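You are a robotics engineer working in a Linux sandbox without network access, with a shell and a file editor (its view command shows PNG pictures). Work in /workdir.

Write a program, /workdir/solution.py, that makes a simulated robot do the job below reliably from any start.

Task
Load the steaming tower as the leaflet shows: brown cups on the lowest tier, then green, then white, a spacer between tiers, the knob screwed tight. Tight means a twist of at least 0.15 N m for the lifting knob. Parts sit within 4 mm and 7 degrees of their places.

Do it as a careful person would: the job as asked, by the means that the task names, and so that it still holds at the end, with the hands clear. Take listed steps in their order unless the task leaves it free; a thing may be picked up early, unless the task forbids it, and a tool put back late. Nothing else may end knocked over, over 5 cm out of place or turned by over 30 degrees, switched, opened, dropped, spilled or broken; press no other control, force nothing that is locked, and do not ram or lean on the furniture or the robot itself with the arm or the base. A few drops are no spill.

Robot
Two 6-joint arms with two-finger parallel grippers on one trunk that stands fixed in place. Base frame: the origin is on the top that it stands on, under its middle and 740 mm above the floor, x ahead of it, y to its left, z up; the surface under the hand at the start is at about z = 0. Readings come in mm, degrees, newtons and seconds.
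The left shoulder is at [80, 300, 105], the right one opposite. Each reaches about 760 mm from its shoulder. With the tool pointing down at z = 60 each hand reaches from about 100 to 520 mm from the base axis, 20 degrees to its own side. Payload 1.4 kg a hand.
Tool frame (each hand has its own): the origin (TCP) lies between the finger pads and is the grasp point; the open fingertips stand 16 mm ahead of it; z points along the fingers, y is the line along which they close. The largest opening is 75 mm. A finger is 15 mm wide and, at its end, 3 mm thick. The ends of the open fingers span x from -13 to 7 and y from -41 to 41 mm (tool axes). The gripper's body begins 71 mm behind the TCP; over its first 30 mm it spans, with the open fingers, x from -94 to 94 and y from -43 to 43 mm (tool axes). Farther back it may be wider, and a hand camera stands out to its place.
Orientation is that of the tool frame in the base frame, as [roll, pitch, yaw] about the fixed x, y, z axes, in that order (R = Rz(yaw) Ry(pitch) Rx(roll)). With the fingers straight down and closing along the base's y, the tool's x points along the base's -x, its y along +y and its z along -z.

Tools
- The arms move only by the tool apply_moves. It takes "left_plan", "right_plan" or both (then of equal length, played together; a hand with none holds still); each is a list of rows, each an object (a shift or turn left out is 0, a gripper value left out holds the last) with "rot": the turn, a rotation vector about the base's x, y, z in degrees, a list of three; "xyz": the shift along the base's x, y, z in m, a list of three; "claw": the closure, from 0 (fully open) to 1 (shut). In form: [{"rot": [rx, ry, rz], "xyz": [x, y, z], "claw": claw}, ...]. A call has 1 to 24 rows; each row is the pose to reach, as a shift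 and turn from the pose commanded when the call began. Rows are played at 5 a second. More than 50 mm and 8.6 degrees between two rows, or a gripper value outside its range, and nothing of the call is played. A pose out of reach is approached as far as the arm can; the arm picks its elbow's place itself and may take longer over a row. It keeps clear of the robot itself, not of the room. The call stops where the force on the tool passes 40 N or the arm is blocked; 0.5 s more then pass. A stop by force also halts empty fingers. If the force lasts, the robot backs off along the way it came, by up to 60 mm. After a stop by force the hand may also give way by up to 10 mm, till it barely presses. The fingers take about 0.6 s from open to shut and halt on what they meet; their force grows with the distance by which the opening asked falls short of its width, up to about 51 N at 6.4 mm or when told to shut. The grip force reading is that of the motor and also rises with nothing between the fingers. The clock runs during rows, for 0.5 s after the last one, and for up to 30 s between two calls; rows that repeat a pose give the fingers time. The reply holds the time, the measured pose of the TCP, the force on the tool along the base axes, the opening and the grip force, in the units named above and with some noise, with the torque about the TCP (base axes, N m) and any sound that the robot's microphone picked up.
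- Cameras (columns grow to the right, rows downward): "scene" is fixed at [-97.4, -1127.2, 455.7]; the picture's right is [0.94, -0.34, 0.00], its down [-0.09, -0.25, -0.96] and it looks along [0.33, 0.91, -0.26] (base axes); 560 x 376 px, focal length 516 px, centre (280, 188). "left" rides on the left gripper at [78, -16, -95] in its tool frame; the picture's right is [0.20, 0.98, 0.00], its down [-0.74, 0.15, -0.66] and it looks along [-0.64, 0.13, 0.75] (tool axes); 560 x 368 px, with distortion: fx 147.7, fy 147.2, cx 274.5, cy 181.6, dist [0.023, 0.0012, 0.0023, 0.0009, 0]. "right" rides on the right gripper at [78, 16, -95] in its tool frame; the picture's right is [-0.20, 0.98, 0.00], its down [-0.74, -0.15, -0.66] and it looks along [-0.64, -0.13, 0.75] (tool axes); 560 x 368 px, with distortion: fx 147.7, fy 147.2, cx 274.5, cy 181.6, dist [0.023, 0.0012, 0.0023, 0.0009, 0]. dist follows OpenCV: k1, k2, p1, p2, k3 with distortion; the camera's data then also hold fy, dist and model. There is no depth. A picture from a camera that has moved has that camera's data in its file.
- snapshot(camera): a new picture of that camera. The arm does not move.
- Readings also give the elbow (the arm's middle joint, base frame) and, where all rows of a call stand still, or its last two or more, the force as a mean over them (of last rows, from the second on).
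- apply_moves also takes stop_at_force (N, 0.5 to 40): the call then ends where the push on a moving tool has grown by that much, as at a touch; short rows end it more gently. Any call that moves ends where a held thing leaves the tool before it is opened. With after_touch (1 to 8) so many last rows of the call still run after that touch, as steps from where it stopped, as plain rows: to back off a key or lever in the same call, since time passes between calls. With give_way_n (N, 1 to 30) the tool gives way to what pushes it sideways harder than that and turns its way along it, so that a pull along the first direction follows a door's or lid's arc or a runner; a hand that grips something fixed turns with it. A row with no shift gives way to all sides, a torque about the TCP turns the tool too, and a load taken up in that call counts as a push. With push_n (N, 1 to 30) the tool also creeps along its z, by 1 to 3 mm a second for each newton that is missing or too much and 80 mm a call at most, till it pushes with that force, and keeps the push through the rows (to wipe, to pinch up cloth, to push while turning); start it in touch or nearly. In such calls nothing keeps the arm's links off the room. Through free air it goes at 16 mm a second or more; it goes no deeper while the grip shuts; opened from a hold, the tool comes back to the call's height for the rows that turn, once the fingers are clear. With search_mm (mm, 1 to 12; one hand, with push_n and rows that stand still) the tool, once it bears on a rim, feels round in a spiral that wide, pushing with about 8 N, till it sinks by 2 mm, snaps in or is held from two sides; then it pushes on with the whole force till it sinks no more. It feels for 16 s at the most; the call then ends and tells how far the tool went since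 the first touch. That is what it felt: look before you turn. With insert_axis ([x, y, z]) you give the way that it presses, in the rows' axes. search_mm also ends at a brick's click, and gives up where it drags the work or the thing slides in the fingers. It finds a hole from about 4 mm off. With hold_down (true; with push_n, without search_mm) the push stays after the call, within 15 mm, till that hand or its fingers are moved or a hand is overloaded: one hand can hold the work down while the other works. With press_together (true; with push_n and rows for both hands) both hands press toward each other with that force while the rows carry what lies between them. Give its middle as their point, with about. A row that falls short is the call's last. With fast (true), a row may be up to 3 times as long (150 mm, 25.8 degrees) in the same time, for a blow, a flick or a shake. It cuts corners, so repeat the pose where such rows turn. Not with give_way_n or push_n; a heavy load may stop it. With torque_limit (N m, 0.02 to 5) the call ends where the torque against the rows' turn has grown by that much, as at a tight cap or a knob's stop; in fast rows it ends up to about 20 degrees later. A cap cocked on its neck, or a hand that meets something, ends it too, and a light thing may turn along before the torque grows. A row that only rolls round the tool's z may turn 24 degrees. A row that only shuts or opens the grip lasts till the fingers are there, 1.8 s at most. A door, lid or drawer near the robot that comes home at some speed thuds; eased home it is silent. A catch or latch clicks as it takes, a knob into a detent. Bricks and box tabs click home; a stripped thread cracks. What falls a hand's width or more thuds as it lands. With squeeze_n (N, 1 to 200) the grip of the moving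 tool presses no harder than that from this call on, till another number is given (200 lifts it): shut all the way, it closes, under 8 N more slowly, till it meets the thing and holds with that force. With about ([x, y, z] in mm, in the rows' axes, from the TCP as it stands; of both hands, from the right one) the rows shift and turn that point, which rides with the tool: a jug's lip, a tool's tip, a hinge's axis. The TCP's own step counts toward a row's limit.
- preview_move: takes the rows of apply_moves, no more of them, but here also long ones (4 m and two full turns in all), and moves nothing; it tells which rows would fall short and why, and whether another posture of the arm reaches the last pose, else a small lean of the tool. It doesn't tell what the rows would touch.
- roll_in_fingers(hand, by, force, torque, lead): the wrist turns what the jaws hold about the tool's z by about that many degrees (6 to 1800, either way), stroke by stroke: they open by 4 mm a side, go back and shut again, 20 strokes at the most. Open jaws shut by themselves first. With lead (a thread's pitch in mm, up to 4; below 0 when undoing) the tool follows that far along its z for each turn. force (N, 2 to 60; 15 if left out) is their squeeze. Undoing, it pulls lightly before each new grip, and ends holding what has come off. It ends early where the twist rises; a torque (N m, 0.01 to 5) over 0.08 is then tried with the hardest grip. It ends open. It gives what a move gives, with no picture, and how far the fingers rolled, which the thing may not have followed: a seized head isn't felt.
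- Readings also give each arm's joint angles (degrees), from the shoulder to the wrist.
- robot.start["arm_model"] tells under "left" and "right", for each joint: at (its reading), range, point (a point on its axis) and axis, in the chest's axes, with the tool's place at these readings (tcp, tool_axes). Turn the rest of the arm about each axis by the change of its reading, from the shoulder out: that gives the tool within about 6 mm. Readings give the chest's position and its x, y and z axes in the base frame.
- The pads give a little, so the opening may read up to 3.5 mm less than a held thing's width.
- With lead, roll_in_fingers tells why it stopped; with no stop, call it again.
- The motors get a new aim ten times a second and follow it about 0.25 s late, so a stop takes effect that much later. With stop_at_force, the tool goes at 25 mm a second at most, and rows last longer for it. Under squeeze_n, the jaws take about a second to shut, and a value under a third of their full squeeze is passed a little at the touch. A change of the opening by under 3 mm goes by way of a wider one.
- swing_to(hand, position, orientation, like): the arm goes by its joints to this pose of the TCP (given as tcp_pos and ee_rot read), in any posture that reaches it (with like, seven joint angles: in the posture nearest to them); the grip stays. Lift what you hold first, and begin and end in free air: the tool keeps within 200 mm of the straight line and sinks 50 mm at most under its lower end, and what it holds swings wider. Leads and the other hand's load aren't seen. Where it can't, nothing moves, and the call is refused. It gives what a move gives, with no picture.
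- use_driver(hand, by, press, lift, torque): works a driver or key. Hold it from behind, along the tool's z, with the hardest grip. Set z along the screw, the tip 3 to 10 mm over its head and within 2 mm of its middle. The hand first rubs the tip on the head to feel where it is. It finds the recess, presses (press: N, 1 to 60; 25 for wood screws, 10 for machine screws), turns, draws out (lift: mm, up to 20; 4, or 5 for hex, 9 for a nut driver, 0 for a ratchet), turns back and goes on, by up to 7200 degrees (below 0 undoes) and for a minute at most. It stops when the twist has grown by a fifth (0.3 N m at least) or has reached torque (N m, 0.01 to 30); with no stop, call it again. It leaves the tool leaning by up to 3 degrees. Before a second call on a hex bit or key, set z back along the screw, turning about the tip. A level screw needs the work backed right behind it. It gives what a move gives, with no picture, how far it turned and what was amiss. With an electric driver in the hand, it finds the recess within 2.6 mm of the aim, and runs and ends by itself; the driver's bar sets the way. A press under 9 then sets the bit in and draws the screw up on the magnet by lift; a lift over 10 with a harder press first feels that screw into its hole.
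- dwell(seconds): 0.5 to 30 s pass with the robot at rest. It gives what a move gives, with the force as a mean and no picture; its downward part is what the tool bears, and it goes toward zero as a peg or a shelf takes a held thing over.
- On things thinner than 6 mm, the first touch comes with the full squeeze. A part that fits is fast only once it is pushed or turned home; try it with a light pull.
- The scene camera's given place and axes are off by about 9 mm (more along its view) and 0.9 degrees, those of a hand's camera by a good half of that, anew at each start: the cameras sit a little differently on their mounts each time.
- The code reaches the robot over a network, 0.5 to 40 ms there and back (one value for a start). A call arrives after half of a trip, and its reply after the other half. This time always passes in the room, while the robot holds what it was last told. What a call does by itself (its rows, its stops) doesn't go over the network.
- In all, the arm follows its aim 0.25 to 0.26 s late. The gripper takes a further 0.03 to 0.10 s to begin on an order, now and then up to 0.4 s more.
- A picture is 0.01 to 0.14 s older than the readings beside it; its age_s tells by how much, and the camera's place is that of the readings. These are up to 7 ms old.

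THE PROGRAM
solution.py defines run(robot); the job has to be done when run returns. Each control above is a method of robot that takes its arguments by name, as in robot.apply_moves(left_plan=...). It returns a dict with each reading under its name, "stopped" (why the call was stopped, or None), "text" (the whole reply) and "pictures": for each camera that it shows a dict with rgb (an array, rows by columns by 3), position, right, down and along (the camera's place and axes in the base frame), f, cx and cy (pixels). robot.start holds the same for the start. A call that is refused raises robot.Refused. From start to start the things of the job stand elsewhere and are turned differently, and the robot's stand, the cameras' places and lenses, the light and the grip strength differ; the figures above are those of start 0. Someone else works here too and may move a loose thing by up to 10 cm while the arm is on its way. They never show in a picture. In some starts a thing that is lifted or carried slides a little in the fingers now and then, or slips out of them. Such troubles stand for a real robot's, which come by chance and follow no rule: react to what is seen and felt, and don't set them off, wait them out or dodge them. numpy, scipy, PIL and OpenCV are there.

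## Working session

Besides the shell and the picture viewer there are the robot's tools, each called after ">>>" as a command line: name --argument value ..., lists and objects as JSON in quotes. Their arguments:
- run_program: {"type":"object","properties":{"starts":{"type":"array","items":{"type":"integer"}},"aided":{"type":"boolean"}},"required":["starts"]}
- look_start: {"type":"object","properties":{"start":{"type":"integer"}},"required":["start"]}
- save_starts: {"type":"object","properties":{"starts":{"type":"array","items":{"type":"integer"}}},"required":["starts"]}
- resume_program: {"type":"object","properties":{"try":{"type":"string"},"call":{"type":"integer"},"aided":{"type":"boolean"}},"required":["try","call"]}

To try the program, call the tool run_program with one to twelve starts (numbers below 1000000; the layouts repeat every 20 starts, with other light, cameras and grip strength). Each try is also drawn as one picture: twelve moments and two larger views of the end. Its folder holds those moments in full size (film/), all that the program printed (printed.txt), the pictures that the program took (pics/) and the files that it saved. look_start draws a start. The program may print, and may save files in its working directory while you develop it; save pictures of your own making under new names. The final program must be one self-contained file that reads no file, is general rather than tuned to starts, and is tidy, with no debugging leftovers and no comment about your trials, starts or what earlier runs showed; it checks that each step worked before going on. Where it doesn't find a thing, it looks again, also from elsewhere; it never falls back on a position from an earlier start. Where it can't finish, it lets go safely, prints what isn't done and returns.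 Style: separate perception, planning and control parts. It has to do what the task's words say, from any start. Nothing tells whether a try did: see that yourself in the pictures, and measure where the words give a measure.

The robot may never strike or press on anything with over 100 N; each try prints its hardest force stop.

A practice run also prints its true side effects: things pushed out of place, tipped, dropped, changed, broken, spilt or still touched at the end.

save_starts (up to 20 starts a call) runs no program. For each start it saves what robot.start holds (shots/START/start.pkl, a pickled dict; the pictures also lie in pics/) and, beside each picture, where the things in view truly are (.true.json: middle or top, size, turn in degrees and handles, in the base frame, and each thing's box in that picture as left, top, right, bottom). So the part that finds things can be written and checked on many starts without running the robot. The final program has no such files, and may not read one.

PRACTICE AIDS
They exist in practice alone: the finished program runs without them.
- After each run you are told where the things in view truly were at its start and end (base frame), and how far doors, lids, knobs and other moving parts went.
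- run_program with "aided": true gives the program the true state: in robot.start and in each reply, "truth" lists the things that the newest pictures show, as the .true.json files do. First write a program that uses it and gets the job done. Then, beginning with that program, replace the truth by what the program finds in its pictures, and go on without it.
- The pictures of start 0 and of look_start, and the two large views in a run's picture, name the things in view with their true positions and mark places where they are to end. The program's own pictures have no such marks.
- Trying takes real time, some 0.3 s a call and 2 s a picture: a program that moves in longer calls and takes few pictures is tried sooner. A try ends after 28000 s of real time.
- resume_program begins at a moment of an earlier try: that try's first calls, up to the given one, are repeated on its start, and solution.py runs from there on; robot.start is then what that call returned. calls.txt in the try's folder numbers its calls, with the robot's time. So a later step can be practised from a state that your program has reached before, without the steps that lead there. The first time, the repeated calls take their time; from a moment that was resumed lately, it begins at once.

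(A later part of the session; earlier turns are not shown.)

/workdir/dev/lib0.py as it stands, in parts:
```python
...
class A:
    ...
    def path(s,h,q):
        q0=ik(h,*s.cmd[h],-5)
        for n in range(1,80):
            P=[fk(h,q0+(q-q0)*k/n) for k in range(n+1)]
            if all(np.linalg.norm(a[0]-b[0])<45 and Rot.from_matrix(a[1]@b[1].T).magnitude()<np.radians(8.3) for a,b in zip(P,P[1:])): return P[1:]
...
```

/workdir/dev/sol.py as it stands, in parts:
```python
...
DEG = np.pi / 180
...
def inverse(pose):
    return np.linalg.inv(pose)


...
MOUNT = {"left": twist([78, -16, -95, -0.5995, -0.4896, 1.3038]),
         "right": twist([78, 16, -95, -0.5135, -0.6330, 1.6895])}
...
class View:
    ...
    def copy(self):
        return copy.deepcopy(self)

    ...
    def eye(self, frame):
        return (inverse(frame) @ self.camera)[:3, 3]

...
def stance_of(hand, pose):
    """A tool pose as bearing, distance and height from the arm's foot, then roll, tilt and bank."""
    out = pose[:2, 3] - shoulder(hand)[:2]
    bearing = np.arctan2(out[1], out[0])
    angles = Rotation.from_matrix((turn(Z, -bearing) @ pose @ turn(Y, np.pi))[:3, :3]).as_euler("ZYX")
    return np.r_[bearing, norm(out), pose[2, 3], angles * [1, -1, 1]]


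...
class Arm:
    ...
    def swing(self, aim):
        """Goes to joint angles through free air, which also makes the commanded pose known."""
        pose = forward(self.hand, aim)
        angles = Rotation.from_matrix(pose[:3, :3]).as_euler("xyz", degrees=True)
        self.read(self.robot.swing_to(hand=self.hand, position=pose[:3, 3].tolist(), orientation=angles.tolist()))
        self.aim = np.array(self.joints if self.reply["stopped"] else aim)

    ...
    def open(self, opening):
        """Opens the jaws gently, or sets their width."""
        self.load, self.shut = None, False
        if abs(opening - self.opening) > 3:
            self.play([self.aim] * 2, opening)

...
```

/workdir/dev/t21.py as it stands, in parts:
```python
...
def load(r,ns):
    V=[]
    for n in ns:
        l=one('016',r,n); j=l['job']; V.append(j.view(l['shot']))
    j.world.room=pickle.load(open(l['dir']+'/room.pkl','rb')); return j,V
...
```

>>> run_program --starts '[200,201,202,203,204,205,206,207,208,209]'

```text
start 200: the program ran to its end; ended at 1112 s after 719 calls; force stops 0; side effects: none; picture: runs/017_start200/film.png
truly, at the start (base frame, mm): tower base middle [234.0, 51.0, 66.0], turned 90.0 degrees; bean cake cup middle [333.0, -291.0, 13.0], turned 136.0 degrees; bean cake cup middle [212.0, -85.0, 13.0], turned -82.0 degrees; bean cake cup middle [499.0, -180.0, 13.0], turned 20.0 degrees; bean cake cup middle [417.0, -182.0, 13.0], turned -121.0 degrees; tier spacer middle [351.0, 104.0, 13.0], turned -79.0 degrees; cup tier middle [428.0, 238.0, 9.0], turned -79.0 degrees; pandan cake cup middle [175.0, -285.0, 13.0], turned 3.0 degrees; pandan cake cup middle [497.0, -88.0, 13.0], turned 9.0 degrees; pandan cake cup middle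 [335.0, -180.0, 13.0], turned 98.0 degrees; pandan cake cup middle [578.0, -240.0, 13.0], turned 85.0 degrees; tier spacer middle [236.0, 261.0, 13.0], turned -76.0 degrees; cup tier middle [207.0, 411.0, 9.0], turned 1.0 degrees; shrimp cake cup middle [450.0, -306.0, 13.0], turned -63.0 degrees; shrimp cake cup middle [375.0, -14.0, 13.0], turned 58.0 degrees; shrimp cake cup middle [417.0, -95.0, 13.0], turned -168.0 degrees
truly, at the end (base frame, mm): cup tier middle [234.0, 50.0, 67.0], turned -90.0 degrees; cup tier middle [234.0, 51.0, 110.0], turned -91.0 degrees; shrimp cake cup middle [284.0, 50.0, 106.0], turned -117.0 degrees; shrimp cake cup middle [236.0, 100.0, 106.0], turned -34.0 degrees; shrimp cake cup middle [233.0, 2.0, 106.0], turned 17.0 degrees; shrimp cake cup middle [185.0, 52.0, 106.0], turned -141.0 degrees; lifting knob middle [234.0, 51.0, 133.0], turned -170.0 degrees; long slat middle [347.0, -482.0, 17.0], turned 0.0 degrees; long slat middle [351.0, -434.0, 17.0], turned 1.0 degrees; long slat middle [343.0, -530.0, 17.0], turned -1.0 degrees; end slat middle [333.0, -380.0, 15.0], turned 0.0 degrees; mould board middle [333.0, -700.0, 13.0], turned -90.0 degrees; folded orange t-shirt middle [266.0, 805.0, 31.0], turned -89.0 degrees; folded orange t-shirt middle [258.0, 797.0, 10.0], turned -91.0 degrees
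Step 1: the brown cup is not where it was.
Step 4: the brown cup's place is out of reach with this grasp.
The tower is loaded and its knob is tight.

start 201: the program ran to its end; ended at 1046 s after 696 calls; force stops 0; side effects: none; picture: runs/017_start201/film.png
truly, at the start (base frame, mm): tower base middle [303.0, -155.0, 66.0], turned -91.0 degrees; bean cake cup middle [335.0, -467.0, 13.0], turned 145.0 degrees; bean cake cup middle [173.0, -255.0, 13.0], turned -102.0 degrees; bean cake cup middle [501.0, -377.0, 13.0], turned 2.0 degrees; bean cake cup middle [417.0, -382.0, 13.0], turned -121.0 degrees; tier spacer middle [308.0, -8.0, 13.0], turned -63.0 degrees; cup tier middle [437.0, 49.0, 9.0], turned -80.0 degrees; pandan cake cup middle [201.0, -448.0, 13.0], turned 29.0 degrees; pandan cake cup middle [499.0, -297.0, 13.0], turned -27.0 degrees; pandan cake cup middle [329.0, -382.0, 13.0], turned 94.0 degrees; pandan cake cup middle [515.0, -488.0, 13.0], turned 31.0 degrees; tier spacer middle [220.0, -37.0, 13.0], turned -100.0 degrees; cup tier middle [198.0, 160.0, 9.0], turned -97.0 degrees; shrimp cake cup middle [423.0, -468.0, 13.0], turned -71.0 degrees; shrimp cake cup middle [335.0, -297.0, 13.0], turned 51.0 degrees; shrimp cake cup middle [201.0, -342.0, 13.0], turned -96.0 degrees
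truly, at the end (base frame, mm): tower base middle [256.0, -135.0, 66.0], turned -85.0 degrees; bean cake cup middle [252.0, -87.0, 20.0], turned -142.0 degrees; cup tier middle [256.0, -136.0, 110.0], turned -85.0 degrees; pandan cake cup middle [250.0, -87.0, 63.0], turned 152.0 degrees; cup tier middle [256.0, -136.0, 67.0], turned -174.0 degrees; shrimp cake cup middle [260.0, -186.0, 106.0], turned -13.0 degrees; shrimp cake cup middle [252.0, -85.0, 106.0], turned 94.0 degrees; shrimp cake cup middle [205.0, -140.0, 106.0], turned -9.0 degrees; shrimp cake cup middle [306.0, -132.0, 106.0], turned -148.0 degrees; lifting knob middle [256.0, -135.0, 133.0], turned -178.0 degrees; folded orange t-shirt middle [266.0, 605.0, 31.0], turned -89.0 degrees; folded orange t-shirt middle [258.0, 597.0, 10.0], turned -91.0 degrees; end slat middle [333.0, -580.0, 15.0], turned 0.0 degrees; long slat middle [351.0, -634.0, 17.0], turned 1.0 degrees; long slat middle [347.0, -682.0, 17.0], turned 0.0 degrees; long slat middle [343.0, -730.0, 17.0], turned -1.0 degrees
Step 13: the white cup is not seen on its seat.
Step 14: the white cup is not seen on its seat.
The tower is loaded and its knob is tight.

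start 202: the program ran to its end; ended at 1080 s after 702 calls; force stops 0; side effects: none; picture: runs/017_start202/film.png
truly, at the start (base frame, mm): tower base middle [212.0, -154.0, 66.0], turned 93.0 degrees; bean cake cup middle [335.0, -467.0, 13.0], turned 145.0 degrees; bean cake cup middle [353.0, -199.0, 13.0], turned -99.0 degrees; bean cake cup middle [499.0, -380.0, 13.0], turned 20.0 degrees; bean cake cup middle [417.0, -382.0, 13.0], turned -121.0 degrees; tier spacer middle [254.0, -41.0, 13.0], turned -91.0 degrees; cup tier middle [401.0, -35.0, 9.0], turned -92.0 degrees; pandan cake cup middle [147.0, -453.0, 13.0], turned -25.0 degrees; pandan cake cup middle [499.0, -297.0, 13.0], turned -27.0 degrees; pandan cake cup middle [337.0, -387.0, 13.0], turned 95.0 degrees; pandan cake cup middle [512.0, -508.0, 13.0], turned 87.0 degrees; tier spacer middle [180.0, 33.0, 13.0], turned -82.0 degrees; cup tier middle [423.0, 208.0, 9.0], turned 31.0 degrees; shrimp cake cup middle [428.0, -493.0, 13.0], turned -56.0 degrees; shrimp cake cup middle [252.0, -291.0, 13.0], turned 31.0 degrees; shrimp cake cup middle [159.0, -365.0, 13.0], turned -72.0 degrees
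truly, at the end (base frame, mm): tower base middle [212.0, -154.0, 66.0], turned 92.0 degrees; bean cake cup middle [162.0, -156.0, 20.0], turned 16.0 degrees; cup tier middle [212.0, -154.0, 67.0], turned -87.0 degrees; pandan cake cup middle [208.0, -105.0, 63.0], turned 110.0 degrees; pandan cake cup middle [161.0, -157.0, 63.0], turned 135.0 degrees; pandan cake cup middle [261.0, -152.0, 63.0], turned -101.0 degrees; tier spacer middle [211.0, -154.0, 89.0], turned -109.0 degrees; cup tier middle [212.0, -154.0, 110.0], turned 4.0 degrees; shrimp cake cup middle [215.0, -203.0, 106.0], turned 8.0 degrees; shrimp cake cup middle [207.0, -105.0, 106.0], turned -159.0 degrees; shrimp cake cup middle [161.0, -158.0, 106.0], turned 58.0 degrees; shrimp cake cup middle [260.0, -151.0, 106.0], turned -154.0 degrees; lifting knob middle [212.0, -154.0, 133.0], turned -87.0 degrees; folded orange t-shirt middle [266.0, 605.0, 31.0], turned -89.0 degrees; end slat middle [333.0, -580.0, 15.0], turned 0.0 degrees; long slat middle [351.0, -634.0, 17.0], turned 1.0 degrees
Step 4: the brown cup's place is out of reach with this grasp.
Step 7: the green cup is not seen on its seat.
The tower is loaded and its knob is tight.

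start 203: the program ran to its end; ended at 1114 s after 772 calls; force stops 0; side effects: none; picture: runs/017_start203/film.png
truly, at the start (base frame, mm): tower base middle [322.0, -53.0, 66.0], turned -89.0 degrees; bean cake cup middle [335.0, -367.0, 13.0], turned 145.0 degrees; bean cake cup middle [190.0, -188.0, 13.0], turned -107.0 degrees; bean cake cup middle [499.0, -280.0, 13.0], turned 20.0 degrees; bean cake cup middle [417.0, -282.0, 13.0], turned -121.0 degrees; tier spacer middle [216.0, 72.0, 13.0], turned -56.0 degrees; cup tier middle [408.0, 151.0, 9.0], turned -73.0 degrees; pandan cake cup middle [149.0, -346.0, 13.0], turned -9.0 degrees; pandan cake cup middle [499.0, -197.0, 13.0], turned -27.0 degrees; pandan cake cup middle [335.0, -280.0, 13.0], turned 98.0 degrees; pandan cake cup middle [532.0, -390.0, 13.0], turned 44.0 degrees; cup tier middle [293.0, 367.0, 9.0], turned 2.0 degrees; shrimp cake cup middle [424.0, -400.0, 13.0], turned -98.0 degrees; shrimp cake cup middle [335.0, -197.0, 13.0], turned 51.0 degrees; shrimp cake cup middle [245.0, -304.0, 13.0], turned -44.0 degrees; shrimp cake cup middle [417.0, -195.0, 13.0], turned -168.0 degrees
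truly, at the end (base frame, mm): tower base middle [322.0, -54.0, 66.0], turned -96.0 degrees; cup tier middle [321.0, -54.0, 110.0], turned -6.0 degrees; pandan cake cup middle [372.0, -59.0, 63.0], turned 1.0 degrees; pandan cake cup middle [326.0, -5.0, 63.0], turned 136.0 degrees; pandan cake cup middle [270.0, -49.0, 63.0], turned -172.0 degrees; cup tier middle [321.0, -54.0, 67.0], turned -96.0 degrees; shrimp cake cup middle [316.0, -104.0, 106.0], turned -47.0 degrees; shrimp cake cup middle [371.0, -60.0, 106.0], turned 15.0 degrees; shrimp cake cup middle [271.0, -49.0, 106.0], turned 2.0 degrees; shrimp cake cup middle [327.0, -5.0, 106.0], turned 126.0 degrees; lifting knob middle [322.0, -54.0, 133.0], turned -137.0 degrees; end slat middle [333.0, -480.0, 15.0], turned 0.0 degrees; long slat middle [351.0, -534.0, 17.0], turned 1.0 degrees; long slat middle [347.0, -582.0, 17.0], turned 0.0 degrees; long slat middle [343.0, -630.0, 17.0], turned -1.0 degrees; folded orange t-shirt middle [266.0, 705.0, 31.0], turned -89.0 degrees
Step 9: the green cup's place is out of reach with this grasp.
Step 10: the hand does not get to its place.
The tower is loaded and its knob is tight.

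start 204: the program ran to its end; ended at 1079 s after 735 calls; force stops 0; side effects: none; picture: runs/017_start204/film.png
truly, at the start (base frame, mm): tower base middle [331.0, -53.0, 66.0], turned -93.0 degrees; bean cake cup middle [335.0, -367.0, 13.0], turned 145.0 degrees; bean cake cup middle [143.0, -109.0, 13.0], turned -54.0 degrees; bean cake cup middle [508.0, -284.0, 13.0], turned 7.0 degrees; bean cake cup middle [423.0, -283.0, 13.0], turned -113.0 degrees; tier spacer middle [206.0, 73.0, 13.0], turned -64.0 degrees; cup tier middle [380.0, 152.0, 9.0], turned -101.0 degrees; pandan cake cup middle [166.0, -354.0, 13.0], turned -8.0 degrees; pandan cake cup middle [499.0, -197.0, 13.0], turned -27.0 degrees; pandan cake cup middle [338.0, -280.0, 13.0], turned 99.0 degrees; pandan cake cup middle [588.0, -354.0, 13.0], turned 84.0 degrees; tier spacer middle [138.0, 98.0, 13.0], turned -103.0 degrees; cup tier middle [299.0, 384.0, 9.0], turned -139.0 degrees; shrimp cake cup middle [484.0, -383.0, 13.0], turned -89.0 degrees; shrimp cake cup middle [296.0, -194.0, 13.0], turned 60.0 degrees; shrimp cake cup middle [201.0, -200.0, 13.0], turned -66.0 degrees
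truly, at the end (base frame, mm): tower base middle [290.0, -20.0, 66.0], turned -90.0 degrees; bean cake cup middle [240.0, -19.0, 20.0], turned 14.0 degrees; bean cake cup middle [290.0, 30.0, 20.0], turned -60.0 degrees; cup tier middle [290.0, -20.0, 67.0], turned -91.0 degrees; pandan cake cup middle [288.0, -71.0, 63.0], turned 127.0 degrees; pandan cake cup middle [239.0, -21.0, 63.0], turned -133.0 degrees; pandan cake cup middle [339.0, -21.0, 63.0], turned 135.0 degrees; pandan cake cup middle [290.0, 29.0, 63.0], turned -7.0 degrees; cup tier middle [290.0, -20.0, 110.0], turned 180.0 degrees; shrimp cake cup middle [341.0, -20.0, 106.0], turned -37.0 degrees; shrimp cake cup middle [241.0, -19.0, 106.0], turned 83.0 degrees; shrimp cake cup middle [289.0, -71.0, 106.0], turned -28.0 degrees; shrimp cake cup middle [290.0, 31.0, 106.0], turned -11.0 degrees; lifting knob middle [290.0, -20.0, 133.0], turned 176.0 degrees; end slat middle [333.0, -480.0, 15.0], turned 0.0 degrees; long slat middle [351.0, -534.0, 17.0], turned 1.0 degrees
The tower is loaded and its knob is tight.

start 205: the program ran to its end; ended at 1135 s after 781 calls; force stops 0; side effects: none; picture: runs/017_start205/film.png
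truly, at the start (base frame, mm): tower base middle [329.0, 152.0, 66.0], turned -87.0 degrees; bean cake cup middle [335.0, -204.0, 13.0], turned 153.0 degrees; bean cake cup middle [142.0, 51.0, 13.0], turned -118.0 degrees; bean cake cup middle [514.0, -86.0, 13.0], turned 166.0 degrees; bean cake cup middle [417.0, -82.0, 13.0], turned -121.0 degrees; tier spacer middle [185.0, 269.0, 13.0], turned -127.0 degrees; cup tier middle [438.0, 350.0, 9.0], turned -78.0 degrees; pandan cake cup middle [135.0, -175.0, 13.0], turned 15.0 degrees; pandan cake cup middle [499.0, 3.0, 13.0], turned -27.0 degrees; pandan cake cup middle [336.0, -84.0, 13.0], turned 96.0 degrees; pandan cake cup middle [502.0, -195.0, 13.0], turned 66.0 degrees; tier spacer middle [297.0, 292.0, 13.0], turned -99.0 degrees; cup tier middle [206.0, 516.0, 9.0], turned -107.0 degrees; shrimp cake cup middle [417.0, -165.0, 13.0], turned -74.0 degrees; shrimp cake cup middle [336.0, 5.0, 13.0], turned -21.0 degrees; shrimp cake cup middle [132.0, -68.0, 13.0], turned -69.0 degrees
truly, at the end (base frame, mm): tower base middle [329.0, 152.0, 66.0], turned -90.0 degrees; bean cake cup middle [328.0, 103.0, 20.0], turned 71.0 degrees; bean cake cup middle [279.0, 153.0, 20.0], turned -157.0 degrees; cup tier middle [328.0, 152.0, 110.0], turned -91.0 degrees; pandan cake cup middle [278.0, 153.0, 63.0], turned -14.0 degrees; pandan cake cup middle [327.0, 103.0, 63.0], turned 95.0 degrees; cup tier middle [328.0, 152.0, 67.0], turned 179.0 degrees; shrimp cake cup middle [327.0, 102.0, 106.0], turned -120.0 degrees; shrimp cake cup middle [330.0, 201.0, 106.0], turned -30.0 degrees; shrimp cake cup middle [277.0, 153.0, 106.0], turned -25.0 degrees; shrimp cake cup middle [377.0, 152.0, 106.0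], turned -63.0 degrees; lifting knob middle [329.0, 152.0, 133.0], turned -48.0 degrees; long slat middle [343.0, -430.0, 17.0], turned -1.0 degrees; long slat middle [347.0, -382.0, 17.0], turned 0.0 degrees; mould board middle [333.0, -600.0, 13.0], turned -90.0 degrees; long slat middle [351.0, -334.0, 17.0], turned 1.0 degrees
Step 9: the hand does not get to its place.
Step 9: the green cup's place is out of reach with this grasp.
Step 10: the green cup's place is out of reach with this grasp.
The tower is loaded and its knob is tight.

start 206: the program ran to its end; ended at 1119 s after 712 calls; force stops 0; side effects: none; picture: runs/017_start206/film.png
truly, at the start (base frame, mm): tower base middle [183.0, 142.0, 66.0], turned 88.0 degrees; bean cake cup middle [335.0, -167.0, 13.0], turned 145.0 degrees; bean cake cup middle [219.0, 11.0, 13.0], turned -83.0 degrees; bean cake cup middle [499.0, -80.0, 13.0], turned 20.0 degrees; bean cake cup middle [417.0, -82.0, 13.0], turned -121.0 degrees; tier spacer middle [248.0, 270.0, 13.0], turned 74.0 degrees; cup tier middle [394.0, 301.0, 9.0], turned -70.0 degrees; pandan cake cup middle [194.0, -168.0, 13.0], turned -9.0 degrees; pandan cake cup middle [499.0, 3.0, 13.0], turned -27.0 degrees; pandan cake cup middle [335.0, -79.0, 13.0], turned 99.0 degrees; pandan cake cup middle [540.0, -202.0, 13.0], turned -168.0 degrees; tier spacer middle [203.0, 256.0, 13.0], turned -115.0 degrees; cup tier middle [211.0, 519.0, 9.0], turned -123.0 degrees; shrimp cake cup middle [430.0, -201.0, 13.0], turned -58.0 degrees; shrimp cake cup middle [369.0, 85.0, 13.0], turned 74.0 degrees; shrimp cake cup middle [215.0, -71.0, 13.0], turned -23.0 degrees
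truly, at the end (base frame, mm): tower base middle [183.0, 142.0, 66.0], turned 88.0 degrees; bean cake cup middle [180.0, 93.0, 20.0], turned 86.0 degrees; bean cake cup middle [132.0, 145.0, 20.0], turned 102.0 degrees; cup tier middle [182.0, 142.0, 67.0], turned -93.0 degrees; pandan cake cup middle [179.0, 92.0, 63.0], turned -79.0 degrees; pandan cake cup middle [183.0, 192.0, 63.0], turned 151.0 degrees; pandan cake cup middle [133.0, 144.0, 63.0], turned 84.0 degrees; cup tier middle [182.0, 142.0, 110.0], turned 177.0 degrees; shrimp cake cup middle [179.0, 92.0, 106.0], turned -121.0 degrees; shrimp cake cup middle [231.0, 140.0, 106.0], turned 72.0 degrees; shrimp cake cup middle [133.0, 144.0, 106.0], turned -10.0 degrees; shrimp cake cup middle [185.0, 192.0, 106.0], turned 65.0 degrees; lifting knob middle [183.0, 142.0, 133.0], turned -177.0 degrees; long slat middle [343.0, -430.0, 17.0], turned -1.0 degrees; long slat middle [347.0, -382.0, 17.0], turned 0.0 degrees; mould board middle [333.0, -600.0, 13.0], turned -90.0 degrees
Step 2: the brown cup is not where it was.
Step 3: the brown cup is not seen on its seat.
Step 9: no clear way was found.
The tower is loaded and its knob is tight.

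start 207: the program ran to its end; ended at 1081 s after 721 calls; force stops 0; side effects: none; picture: runs/017_start207/film.png
truly, at the start (base frame, mm): tower base middle [351.0, -160.0, 66.0], turned -89.0 degrees; bean cake cup middle [335.0, -467.0, 13.0], turned 145.0 degrees; bean cake cup middle [202.0, -238.0, 13.0], turned -98.0 degrees; bean cake cup middle [499.0, -380.0, 13.0], turned 20.0 degrees; bean cake cup middle [417.0, -382.0, 13.0], turned -121.0 degrees; tier spacer middle [186.0, -71.0, 13.0], turned -68.0 degrees; cup tier middle [433.0, 49.0, 9.0], turned -82.0 degrees; pandan cake cup middle [246.0, -500.0, 13.0], turned -29.0 degrees; pandan cake cup middle [499.0, -297.0, 13.0], turned -27.0 degrees; pandan cake cup middle [337.0, -378.0, 13.0], turned 89.0 degrees; pandan cake cup middle [595.0, -425.0, 13.0], turned 50.0 degrees; tier spacer middle [225.0, -17.0, 13.0], turned -99.0 degrees; cup tier middle [267.0, 172.0, 9.0], turned -141.0 degrees; shrimp cake cup middle [508.0, -461.0, 13.0], turned -86.0 degrees; shrimp cake cup middle [335.0, -297.0, 13.0], turned 51.0 degrees; shrimp cake cup middle [202.0, -320.0, 13.0], turned -38.0 degrees
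truly, at the end (base frame, mm): tower base middle [351.0, -160.0, 66.0], turned -89.0 degrees; bean cake cup middle [351.0, -110.0, 20.0], turned -148.0 degrees; bean cake cup middle [300.0, -162.0, 20.0], turned -115.0 degrees; cup tier middle [351.0, -161.0, 67.0], turned -90.0 degrees; pandan cake cup middle [300.0, -161.0, 63.0], turned 47.0 degrees; pandan cake cup middle [350.0, -111.0, 63.0], turned 145.0 degrees; cup tier middle [351.0, -161.0, 110.0], turned -179.0 degrees; shrimp cake cup middle [351.0, -110.0, 106.0], turned 78.0 degrees; shrimp cake cup middle [353.0, -210.0, 106.0], turned 158.0 degrees; shrimp cake cup middle [402.0, -160.0, 106.0], turned 0.0 degrees; shrimp cake cup middle [300.0, -161.0, 106.0], turned -137.0 degrees; lifting knob middle [351.0, -160.0, 133.0], turned 108.0 degrees; folded orange t-shirt middle [266.0, 605.0, 31.0], turned -89.0 degrees; folded orange t-shirt middle [258.0, 597.0, 10.0], turned -91.0 degrees; end slat middle [333.0, -580.0, 15.0], turned 0.0 degrees; long slat middle [351.0, -634.0, 17.0], turned 1.0 degrees
Step 2: the brown cup is not seen on its seat.
Step 10: the hand does not get to its place.
Step 15: the white cup has left the fingers.
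The tower is loaded and its knob is tight.

start 208: the program ran to its end; ended at 1234 s after 808 calls; force stops 0; side effects: none; picture: runs/017_start208/film.png
truly, at the start (base frame, mm): tower base middle [284.0, 146.0, 66.0], turned -90.0 degrees; bean cake cup middle [334.0, -173.0, 13.0], turned 146.0 degrees; bean cake cup middle [201.0, 11.0, 13.0], turned -97.0 degrees; bean cake cup middle [525.0, -90.0, 13.0], turned 7.0 degrees; bean cake cup middle [417.0, -82.0, 13.0], turned -121.0 degrees; tier spacer middle [288.0, 316.0, 13.0], turned -100.0 degrees; cup tier middle [443.0, 342.0, 9.0], turned -85.0 degrees; pandan cake cup middle [235.0, -167.0, 13.0], turned -1.0 degrees; pandan cake cup middle [500.0, -7.0, 13.0], turned -12.0 degrees; pandan cake cup middle [335.0, -80.0, 13.0], turned 98.0 degrees; tier spacer middle [154.0, 206.0, 13.0], turned 165.0 degrees; cup tier middle [193.0, 510.0, 9.0], turned -79.0 degrees; shrimp cake cup middle [459.0, -164.0, 13.0], turned -100.0 degrees; shrimp cake cup middle [335.0, 3.0, 13.0], turned 51.0 degrees; shrimp cake cup middle [218.0, -81.0, 13.0], turned -48.0 degrees; shrimp cake cup middle [423.0, 20.0, 13.0], turned -174.0 degrees
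truly, at the end (base frame, mm): tower base middle [284.0, 146.0, 66.0], turned -90.0 degrees; bean cake cup middle [285.0, 96.0, 20.0], turned 71.0 degrees; bean cake cup middle [235.0, 146.0, 20.0], turned 97.0 degrees; cup tier middle [284.0, 146.0, 110.0], turned 179.0 degrees; pandan cake cup middle [283.0, 195.0, 63.0], turned -27.0 degrees; pandan cake cup middle [235.0, 145.0, 63.0], turned -140.0 degrees; pandan cake cup middle [285.0, 97.0, 63.0], turned -163.0 degrees; cup tier middle [284.0, 146.0, 67.0], turned -179.0 degrees; shrimp cake cup middle [283.0, 97.0, 106.0], turned -100.0 degrees; shrimp cake cup middle [286.0, 196.0, 106.0], turned 65.0 degrees; shrimp cake cup middle [235.0, 146.0, 106.0], turned -26.0 degrees; shrimp cake cup middle [335.0, 145.0, 106.0], turned 81.0 degrees; lifting knob middle [284.0, 146.0, 133.0], turned -115.0 degrees; long slat middle [343.0, -430.0, 17.0], turned -1.0 degrees; long slat middle [347.0, -382.0, 17.0], turned 0.0 degrees; mould board middle [333.0, -600.0, 13.0], turned -90.0 degrees
Step 3: the brown cup is not seen on its seat.
Step 4: the brown cup is not seen on its seat.
Step 6: the tier has left the fingers.
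Step 10: the green cup's place is out of reach with this grasp.
Step 16: the white cup's place is out of reach with this grasp.
Step 17: the knob is not where it was.
The tower is loaded and its knob is tight.

start 209: the program ran to its end; ended at 1106 s after 650 calls; force stops 0; side effects: none; picture: runs/017_start209/film.png
truly, at the start (base frame, mm): tower base middle [300.0, 138.0, 66.0], turned -89.0 degrees; bean cake cup middle [334.0, -186.0, 13.0], turned 117.0 degrees; bean cake cup middle [253.0, 5.0, 13.0], turned -90.0 degrees; bean cake cup middle [519.0, -84.0, 13.0], turned 2.0 degrees; bean cake cup middle [417.0, -82.0, 13.0], turned -121.0 degrees; tier spacer middle [159.0, 218.0, 13.0], turned -95.0 degrees; cup tier middle [430.0, 341.0, 9.0], turned -80.0 degrees; pandan cake cup middle [236.0, -194.0, 13.0], turned 23.0 degrees; pandan cake cup middle [443.0, 86.0, 13.0], turned 4.0 degrees; pandan cake cup middle [338.0, -98.0, 13.0], turned 93.0 degrees; pandan cake cup middle [555.0, -175.0, 13.0], turned 54.0 degrees; tier spacer middle [215.0, 293.0, 13.0], turned -62.0 degrees; cup tier middle [200.0, 475.0, 9.0], turned -139.0 degrees; shrimp cake cup middle [438.0, -198.0, 13.0], turned -81.0 degrees; shrimp cake cup middle [335.0, 3.0, 13.0], turned 51.0 degrees; shrimp cake cup middle [236.0, -73.0, 13.0], turned -173.0 degrees
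truly, at the end (base frame, mm): tower base middle [300.0, 138.0, 66.0], turned -89.0 degrees; bean cake cup middle [300.0, 90.0, 20.0], turned 36.0 degrees; bean cake cup middle [250.0, 139.0, 20.0], turned -81.0 degrees; cup tier middle [300.0, 138.0, 68.0], turned -91.0 degrees; pandan cake cup middle [299.0, 90.0, 63.0], turned -65.0 degrees; pandan cake cup middle [301.0, 189.0, 63.0], turned -32.0 degrees; pandan cake cup middle [350.0, 137.0, 63.0], turned -126.0 degrees; pandan cake cup middle [250.0, 139.0, 63.0], turned 107.0 degrees; cup tier middle [300.0, 139.0, 111.0], turned -179.0 degrees; shrimp cake cup middle [438.0, -198.0, 13.0], turned -81.0 degrees; shrimp cake cup middle [335.0, 3.0, 13.0], turned 51.0 degrees; shrimp cake cup middle [82.0, -101.0, 13.0], turned -99.0 degrees; shrimp cake cup middle [475.0, 7.0, 13.0], turned 176.0 degrees; lifting knob middle [490.0, 210.0, 14.0], turned -80.0 degrees; long slat middle [343.0, -430.0, 17.0], turned -1.0 degrees; long slat middle [347.0, -382.0, 17.0], turned 0.0 degrees
Step 1: the brown cup has left the fingers.
Step 3: the brown cup has left the fingers.
Step 11: the spacer is not where it was.
Step 13: the white cup has left the fingers.
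Not done: put on a white cup, put on a white cup, put on a white cup, put on a white cup, put on a knob, tighten the knob.
```

View /workdir/runs/017_start209/film.png

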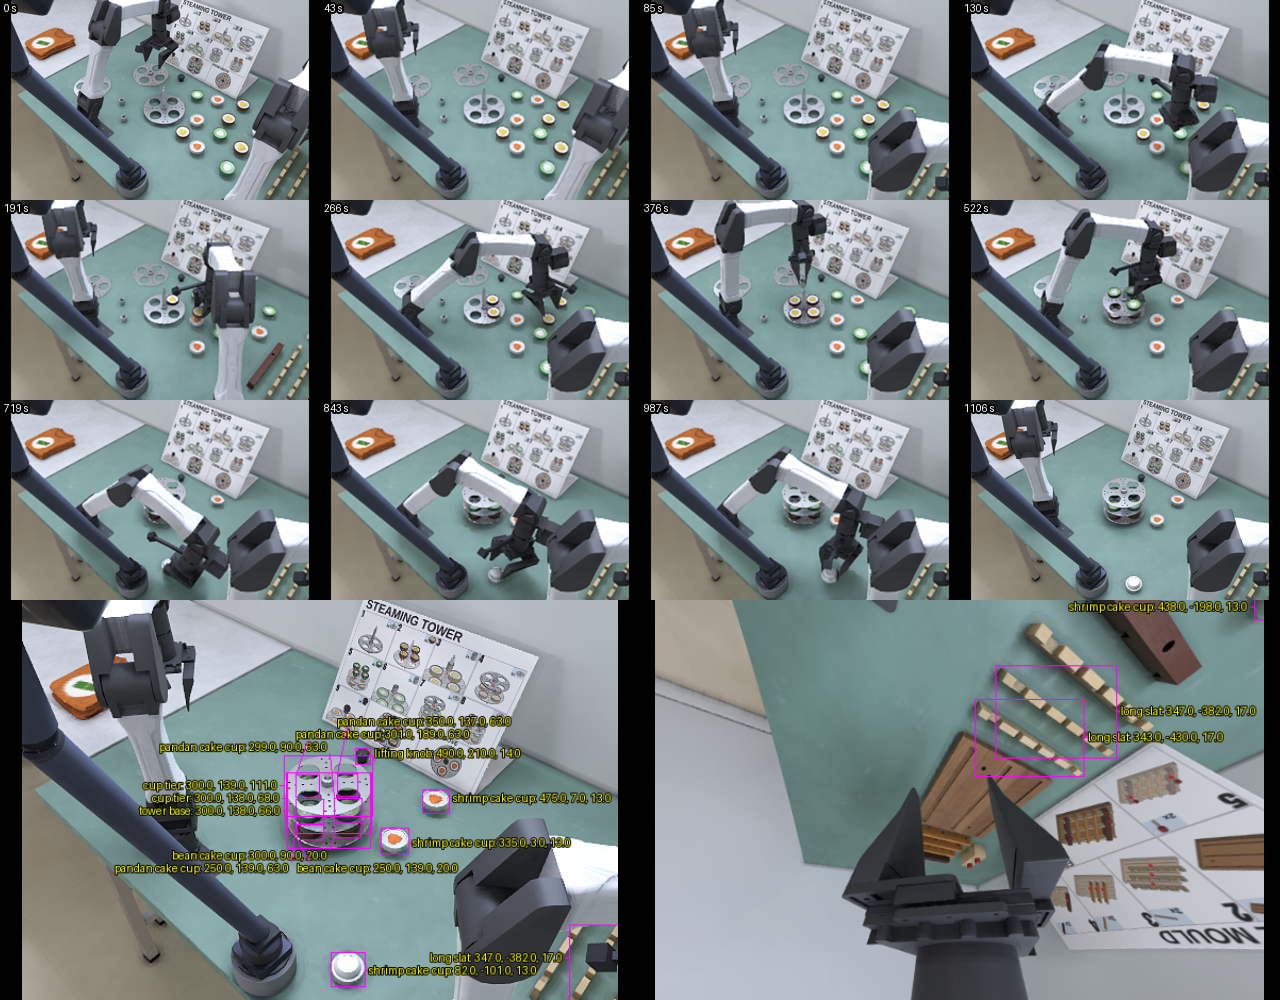

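```bash
cd /workdir/runs/017_start209; cp /workdir/solution.py /workdir/dev/fallback_017.py; ls pics | wc -l; ls pics | tail -5; wc -l calls.txt; sed -n '395,470p' calls.txt | cut -c1-200
```

```text
412
693_left.png
699_left.json
699_left.png
701_left.json
701_left.png
650 calls.txt
395 620.7 s apply_moves
396 622.4 s apply_moves
397 622.5 s snapshot
398 627.8 s apply_moves
399 628.9 s apply_moves
400 629.0 s snapshot
401 630.6 s apply_moves
402 632.0 s apply_moves
403 632.0 s snapshot
404 633.4 s apply_moves
405 633.5 s snapshot
406 635.4 s apply_moves
407 635.5 s snapshot
408 640.1 s apply_moves
409 640.1 s snapshot
410 642.5 s apply_moves
411 642.5 s snapshot
412 644.1 s apply_moves
413 646.3 s apply_moves
414 646.3 s snapshot
415 647.7 s apply_moves
416 647.7 s snapshot
417 648.9 s apply_moves
418 650.3 s apply_moves
419 650.3 s snapshot
420 656.4 s apply_moves
421 657.5 s apply_moves
422 657.6 s snapshot
423 659.3 s apply_moves
424 660.4 s apply_moves
425 661.8 s apply_moves
426 662.9 s apply_moves
427 663.0 s snapshot
428 664.1 s apply_moves
429 666.7 s apply_moves
430 666.7 s snapshot
431 668.7 s apply_moves
432 668.7 s snapshot
433 671.8 s apply_moves
434 672.5 s swing_to
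435 673.7 s apply_moves
436 674.8 s apply_moves
437 674.9 s snapshot
438 678.4 s apply_moves
439 678.5 s snapshot
440 681.7 s apply_moves
441 681.7 s snapshot
442 685.9 s apply_moves
443 685.9 s snapshot
444 693.6 s apply_moves
445 697.1 s apply_moves
446 697.2 s snapshot
447 700.4 s apply_moves
448 700.5 s snapshot
449 704.5 s apply_moves
450 704.5 s snapshot
451 711.7 s apply_moves
452 712.8 s apply_moves
453 714.1 s apply_moves
454 715.4 s apply_moves
455 717.0 s apply_moves
456 719.3 s apply_moves
457 721.1 s apply_moves
458 726.6 s apply_moves
459 726.7 s snapshot
460 728.0 s apply_moves
461 729.8 s apply_moves
462 730.9 s apply_moves
463 732.1 s apply_moves
464 733.8 s apply_moves
465 733.9 s snapshot
466 737.2 s apply_moves
467 737.3 s snapshot
468 741.3 s apply_moves
469 741.3 s snapshot
470 744.5 s apply_moves
```

```bash
cd /workdir/runs/017_start209; cat /workdir/dev/lk.py; ls pics/*.png | tail -75 | xargs -n1 basename | tr '\n' ' '; python - <<'EOF'
import glob,cv2,numpy as np
fs=sorted(glob.glob('pics/*.png'))[-72:-42]
ims=[]
for f in fs:
    a=cv2.imread(f)[60:310,120:430].copy(); cv2.putText(a,f[5:-4],(3,14),0,.5,(0,255,255)); ims.append(a)
cv2.imwrite('/workdir/v/a.png',np.vstack([np.hstack(ims[i:i+6]) for i in range(0,30,6)]))
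EOF
```

```text
import pickle,sys,numpy as np,cv2
from sol import *
from vis0 import mont
np.set_printoptions(precision=2,suppress=True,linewidth=220)
def looks(run):
    f=open(f'/workdir/runs/{run}/looks.pkl','rb'); out=[]
    while 1:
        try: out.append(pickle.load(f))
        except Exception as e: return out
def sheet(ims,cols,fn,scale=1):
    ims=[cv2.resize(i,None,fx=scale,fy=scale,interpolation=cv2.INTER_CUBIC) for i in ims]
    while len(ims)%cols: ims.append(ims[0]*0)
    cv2.imwrite('/workdir/v/'+fn,np.vstack([np.hstack(ims[k:k+cols]) for k in range(0,len(ims),cols)])[...,::-1])
def lab(im,t):
    im=np.ascontiguousarray(im).copy(); cv2.putText(im,str(t),(4,14),0,0.45,(255,255,0)); return im
def zoom(v,T,size=70,n=280,gain=150,gamma=1.0):
    c=v.camera[:3,3]; z=(T-c)/norm(T-c); x=np.cross(z,[0,0,1]); x/=norm(x); y=np.cross(z,x)
    g=np.linspace(-size/2,size/2,n); rgb,seen=v.sample(np.eye(4),T+g[None,:,None]*x+g[:,None,None]*y,cv2.INTER_CUBIC)
    im=np.ascontiguousarray(np.clip(np.maximum(rgb,0)**gamma*gain,0,255).astype(np.uint8))
    def px(P):
        r=P-c; r=r/(r@z)[...,None]*norm(T-c); return (np.stack([r@x,r@y],-1)/size+.5)*(n-1)
    return im,px
def dots(im,P,c=(255,0,0)):
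    for p in np.reshape(P,(-1,2)): cv2.circle(im,tuple((p*16).astype(int)),12,c,-1,cv2.LINE_AA,4)
def calls(run,upto=10**9):
    f=open(f'/workdir/runs/{run}/calls.pkl','rb'); out=[]
    while len(out)<=upto:
        try: out.append(pickle.load(f))
        except Exception as e: break
    return out
import glob,os
Tower.play=0.0
NAME={'bean':CUPS[0],'pand':CUPS[1],'shri':CUPS[2],'cup ':'tier','tier':'spacer','lift':'knob','towe':'base'}
def index(d):
    if not os.path.exists(d+'/idx.pkl'):
        f=open(d+'/looks.pkl','rb'); out=[]
        while 1:
            o=f.tell()
            try: l=pickle.load(f)
            except Exception: break
            a=l['job'].arms[l['shot'].hand]; out.append(dict(o=o,n=l['n'],tag=l['tag'],load=a.load and a.load.kind,stack=len(l['job'].world.tower.stack)))
        pickle.dump(out,open(d+'/idx.pkl','wb'))
    return pickle.load(open(d+'/idx.pkl','rb'))
def each(batch,want=lambda i:True):
    for d in sorted(glob.glob('/workdir/runs/%s*'%batch)):
        f=open(d+'/looks.pkl','rb')
        for i in index(d):
            i['run']=int(d.split('start')[1])
            if want(i): f.seek(i['o']); l=pickle.load(f); l['run']=i['run']; l['dir']=d; yield l
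def one(batch,run,n): return next(each(batch+'_start%d'%run,lambda i:i['n']==n))
def true(l,kind,near):
    T=[t for t in l['truth'] or [] if NAME.get(t['name'][:4])==kind]
    t=min(T,key=lambda t:norm(np.subtract(t['centre'],near)),default=None)
    return t if t and norm(np.subtract(t['centre'],near)[:2])<30 else None
if __name__=='__main__':
    L={l['n']:l for l in looks(sys.argv[1])}
    sheet([lab(L[int(n)]['shot'].rgb,n) for n in sys.argv[2:]],min(3,len(sys.argv)-2),'lk.png')
414_left.png 416_left.png 418_left.png 420_left.png 423_left.png 425_left.png 427_left.png 429_left.png 432_left.png 435_left.png 437_left.png 440_left.png 443_left.png 446_left.png 448_left.png 450_left.png 452_left.png 454_left.png 458_left.png 460_left.png 463_left.png 466_left.png 471_left.png 474_left.png 476_left.png 481_left.png 483_left.png 486_left.png 488_left.png 491_left.png 493_left.png 495_left.png 505_left.png 511_left.png 513_left.png 515_left.png 517_left.png 527_left.png 533_left.png 535_left.png 537_left.png 539_left.png 551_left.png 557_left.png 559_left.png 561_left.png 563_left.png 574_left.png 580_left.png 582_left.png 584_left.png 586_left.png 598_left.png 604_left.png 606_left.png 608_left.png 610_left.png 621_left.png 628_left.png 630_left.png 632_left.png 634_left.png 646_left.png 652_left.png 654_left.png 656_left.png 658_left.png 669_left.png 675_left.png 677_left.png 679_left.png 681_left.png 693_left.png 699_left.png 701_left.png 
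```

View /workdir/v/a.png

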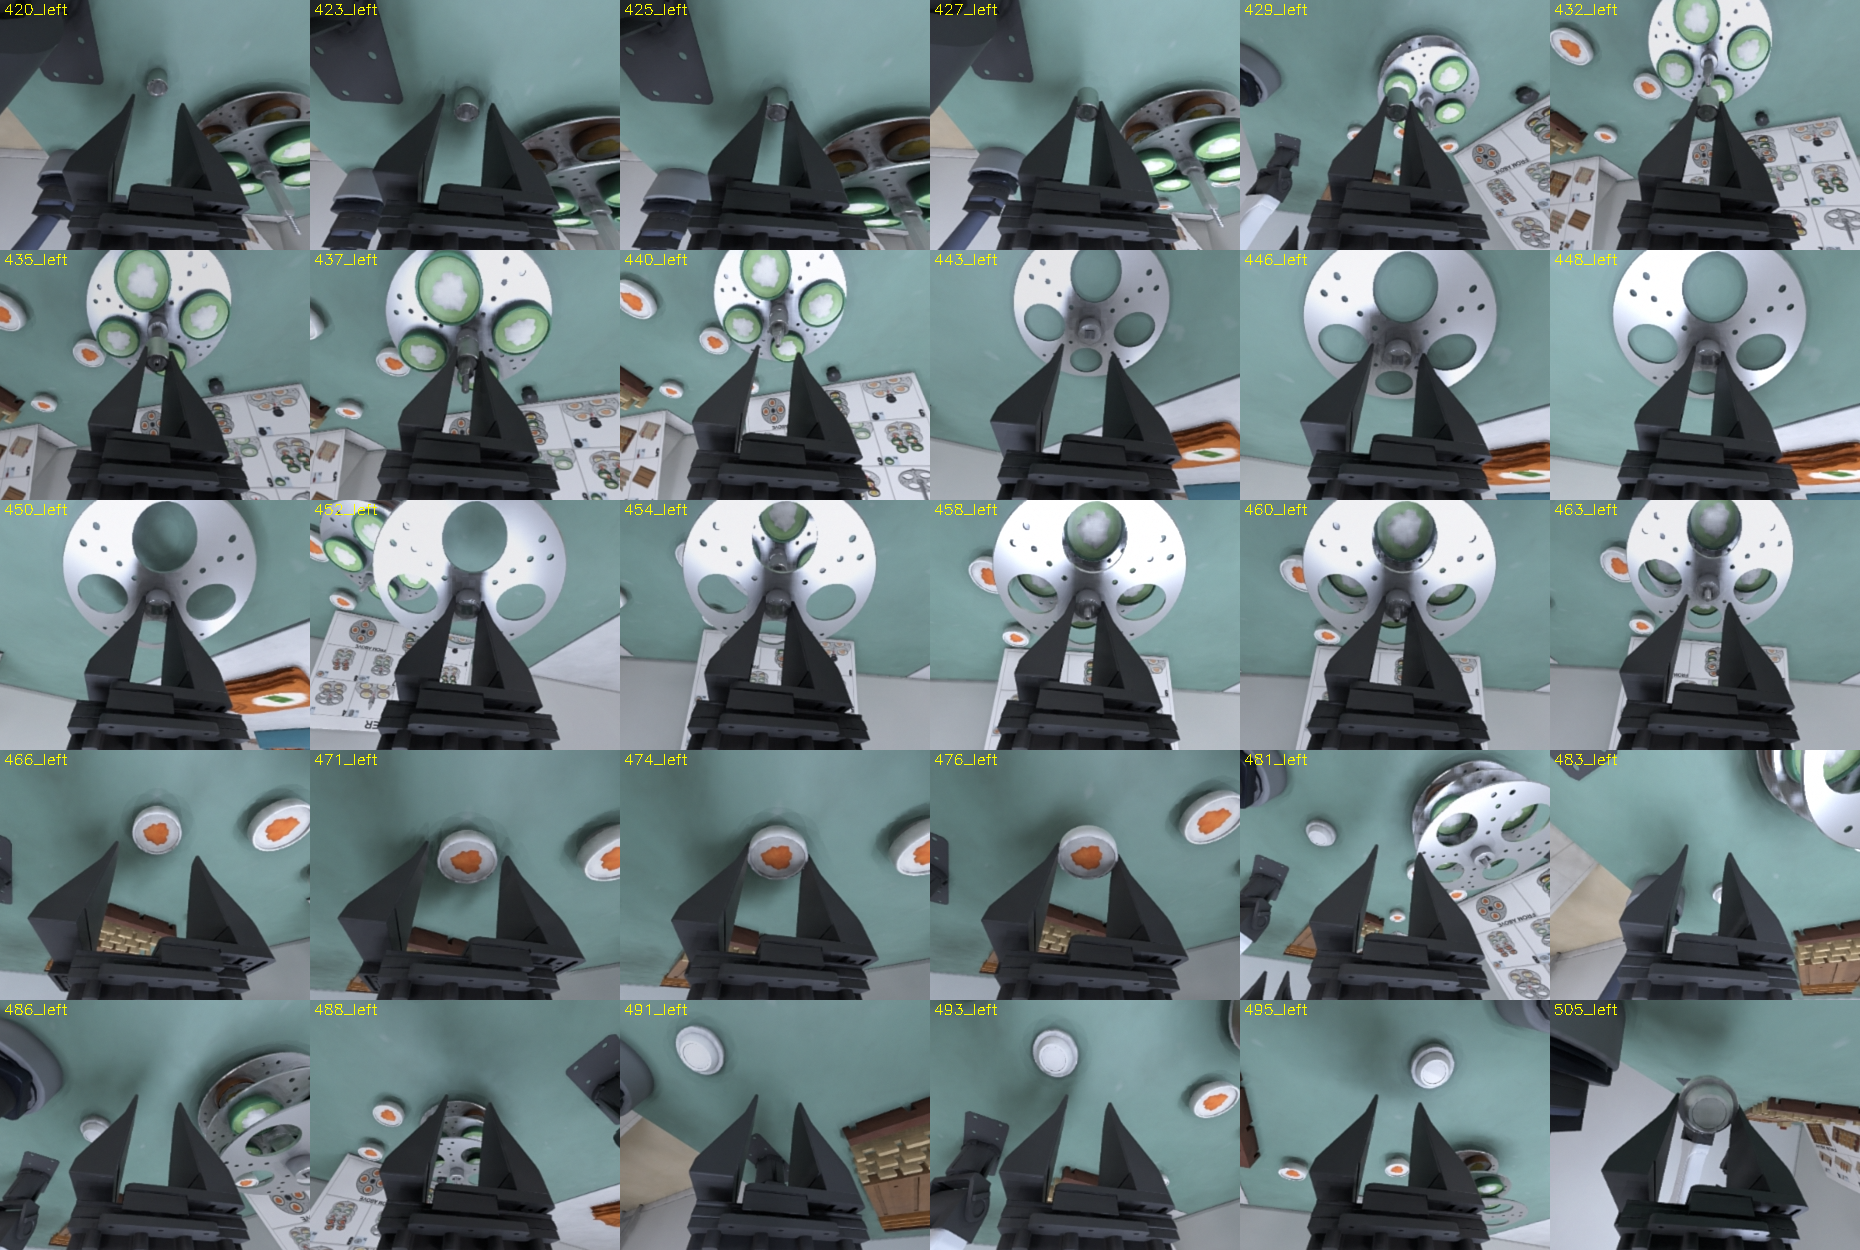

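```bash
cd /workdir/runs/017_start209; python - <<'EOF'
import glob,cv2,numpy as np,json,sys
sys.path.insert(0,'/workdir/dev')
from sol import *
np.set_printoptions(precision=1,suppress=True,linewidth=220)
fs=sorted(glob.glob('pics/*.png'))[-43:-25]
ims=[]
for f in fs:
    a=cv2.imread(f)[40:290,120:430].copy(); cv2.putText(a,f[5:-4],(3,14),0,.5,(0,255,255)); ims.append(a)
    j=json.load(open(f[:-3]+'json')); C=np.eye(4); C[:3,:]=np.array([j['right'],j['down'],j['along'],j['position']]).T
    T=C@inverse(MOUNT['left']); print(f,T[:3,3],stance_of('left',T)/[DEG,1,1,DEG,DEG,DEG])
cv2.imwrite('/workdir/v/a.png',np.vstack([np.hstack(ims[i:i+6]) for i in range(0,18,6)]))
EOF
```

```text
pics/505_left.png [119.3 -41.5  80.2] [-80.1 346.6  80.2 -26.6  51.9   2.1]
pics/511_left.png [119.9 -41.9  79.5] [-80.1 347.1  79.5 -26.3  51.9   0.9]
pics/513_left.png [ 177.  -122.   102.8] [-74.5 437.9 102.8 -59.8   2.4   1.4]
pics/515_left.png [157.4 -56.3 101. ] [-74.7 369.4 101.   30.3   0.8  -1.6]
pics/517_left.png [135.  -94.9 101.4] [-79.3 402.  101.4  90.3  -1.   -1.4]
pics/527_left.png [117.  -62.7  80.7] [-81.1 367.2  80.7 -16.5  52.2   0. ]
pics/533_left.png [120.2 -65.1  83.3] [-80.6 370.   83.3 -18.5  52.3   1.2]
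pics/535_left.png [ 178.7 -142.9  103.7] [-75.  458.6 103.7 -59.8   3.8   4. ]
pics/537_left.png [159.9 -76.4 100.4] [-75.1 389.4 100.4  29.8   0.2  -1.6]
pics/539_left.png [ 138.1 -115.4  101.6] [-79.3 422.7 101.6  89.9  -0.8  -1.2]
pics/551_left.png [118.6 -59.9  77.9] [-80.8 364.7  77.9 -17.3  51.5   0.3]
pics/557_left.png [117.5 -60.9  78.7] [-80.9 365.4  78.7 -18.1  51.1   1.8]
pics/559_left.png [ 180.9 -142.4  103.1] [-74.7 458.6 103.1 -60.    3.9   3.8]
pics/561_left.png [159.  -77.3 101.3] [-75.3 390.1 101.3  30.2   0.5  -1.6]
pics/563_left.png [ 138.  -115.2  102.5] [-79.4 422.5 102.5  90.1  -1.   -1.3]
pics/574_left.png [117.4 -57.2  75.5] [-80.9 361.8  75.5 -17.4  51.1   0.3]
pics/580_left.png [116.  -62.7  80.9] [-81.2 367.   80.9 -17.8  51.5   1. ]
pics/582_left.png [ 178.6 -143.   104.5] [-75.  458.6 104.5 -59.8   4.3   4. ]
```

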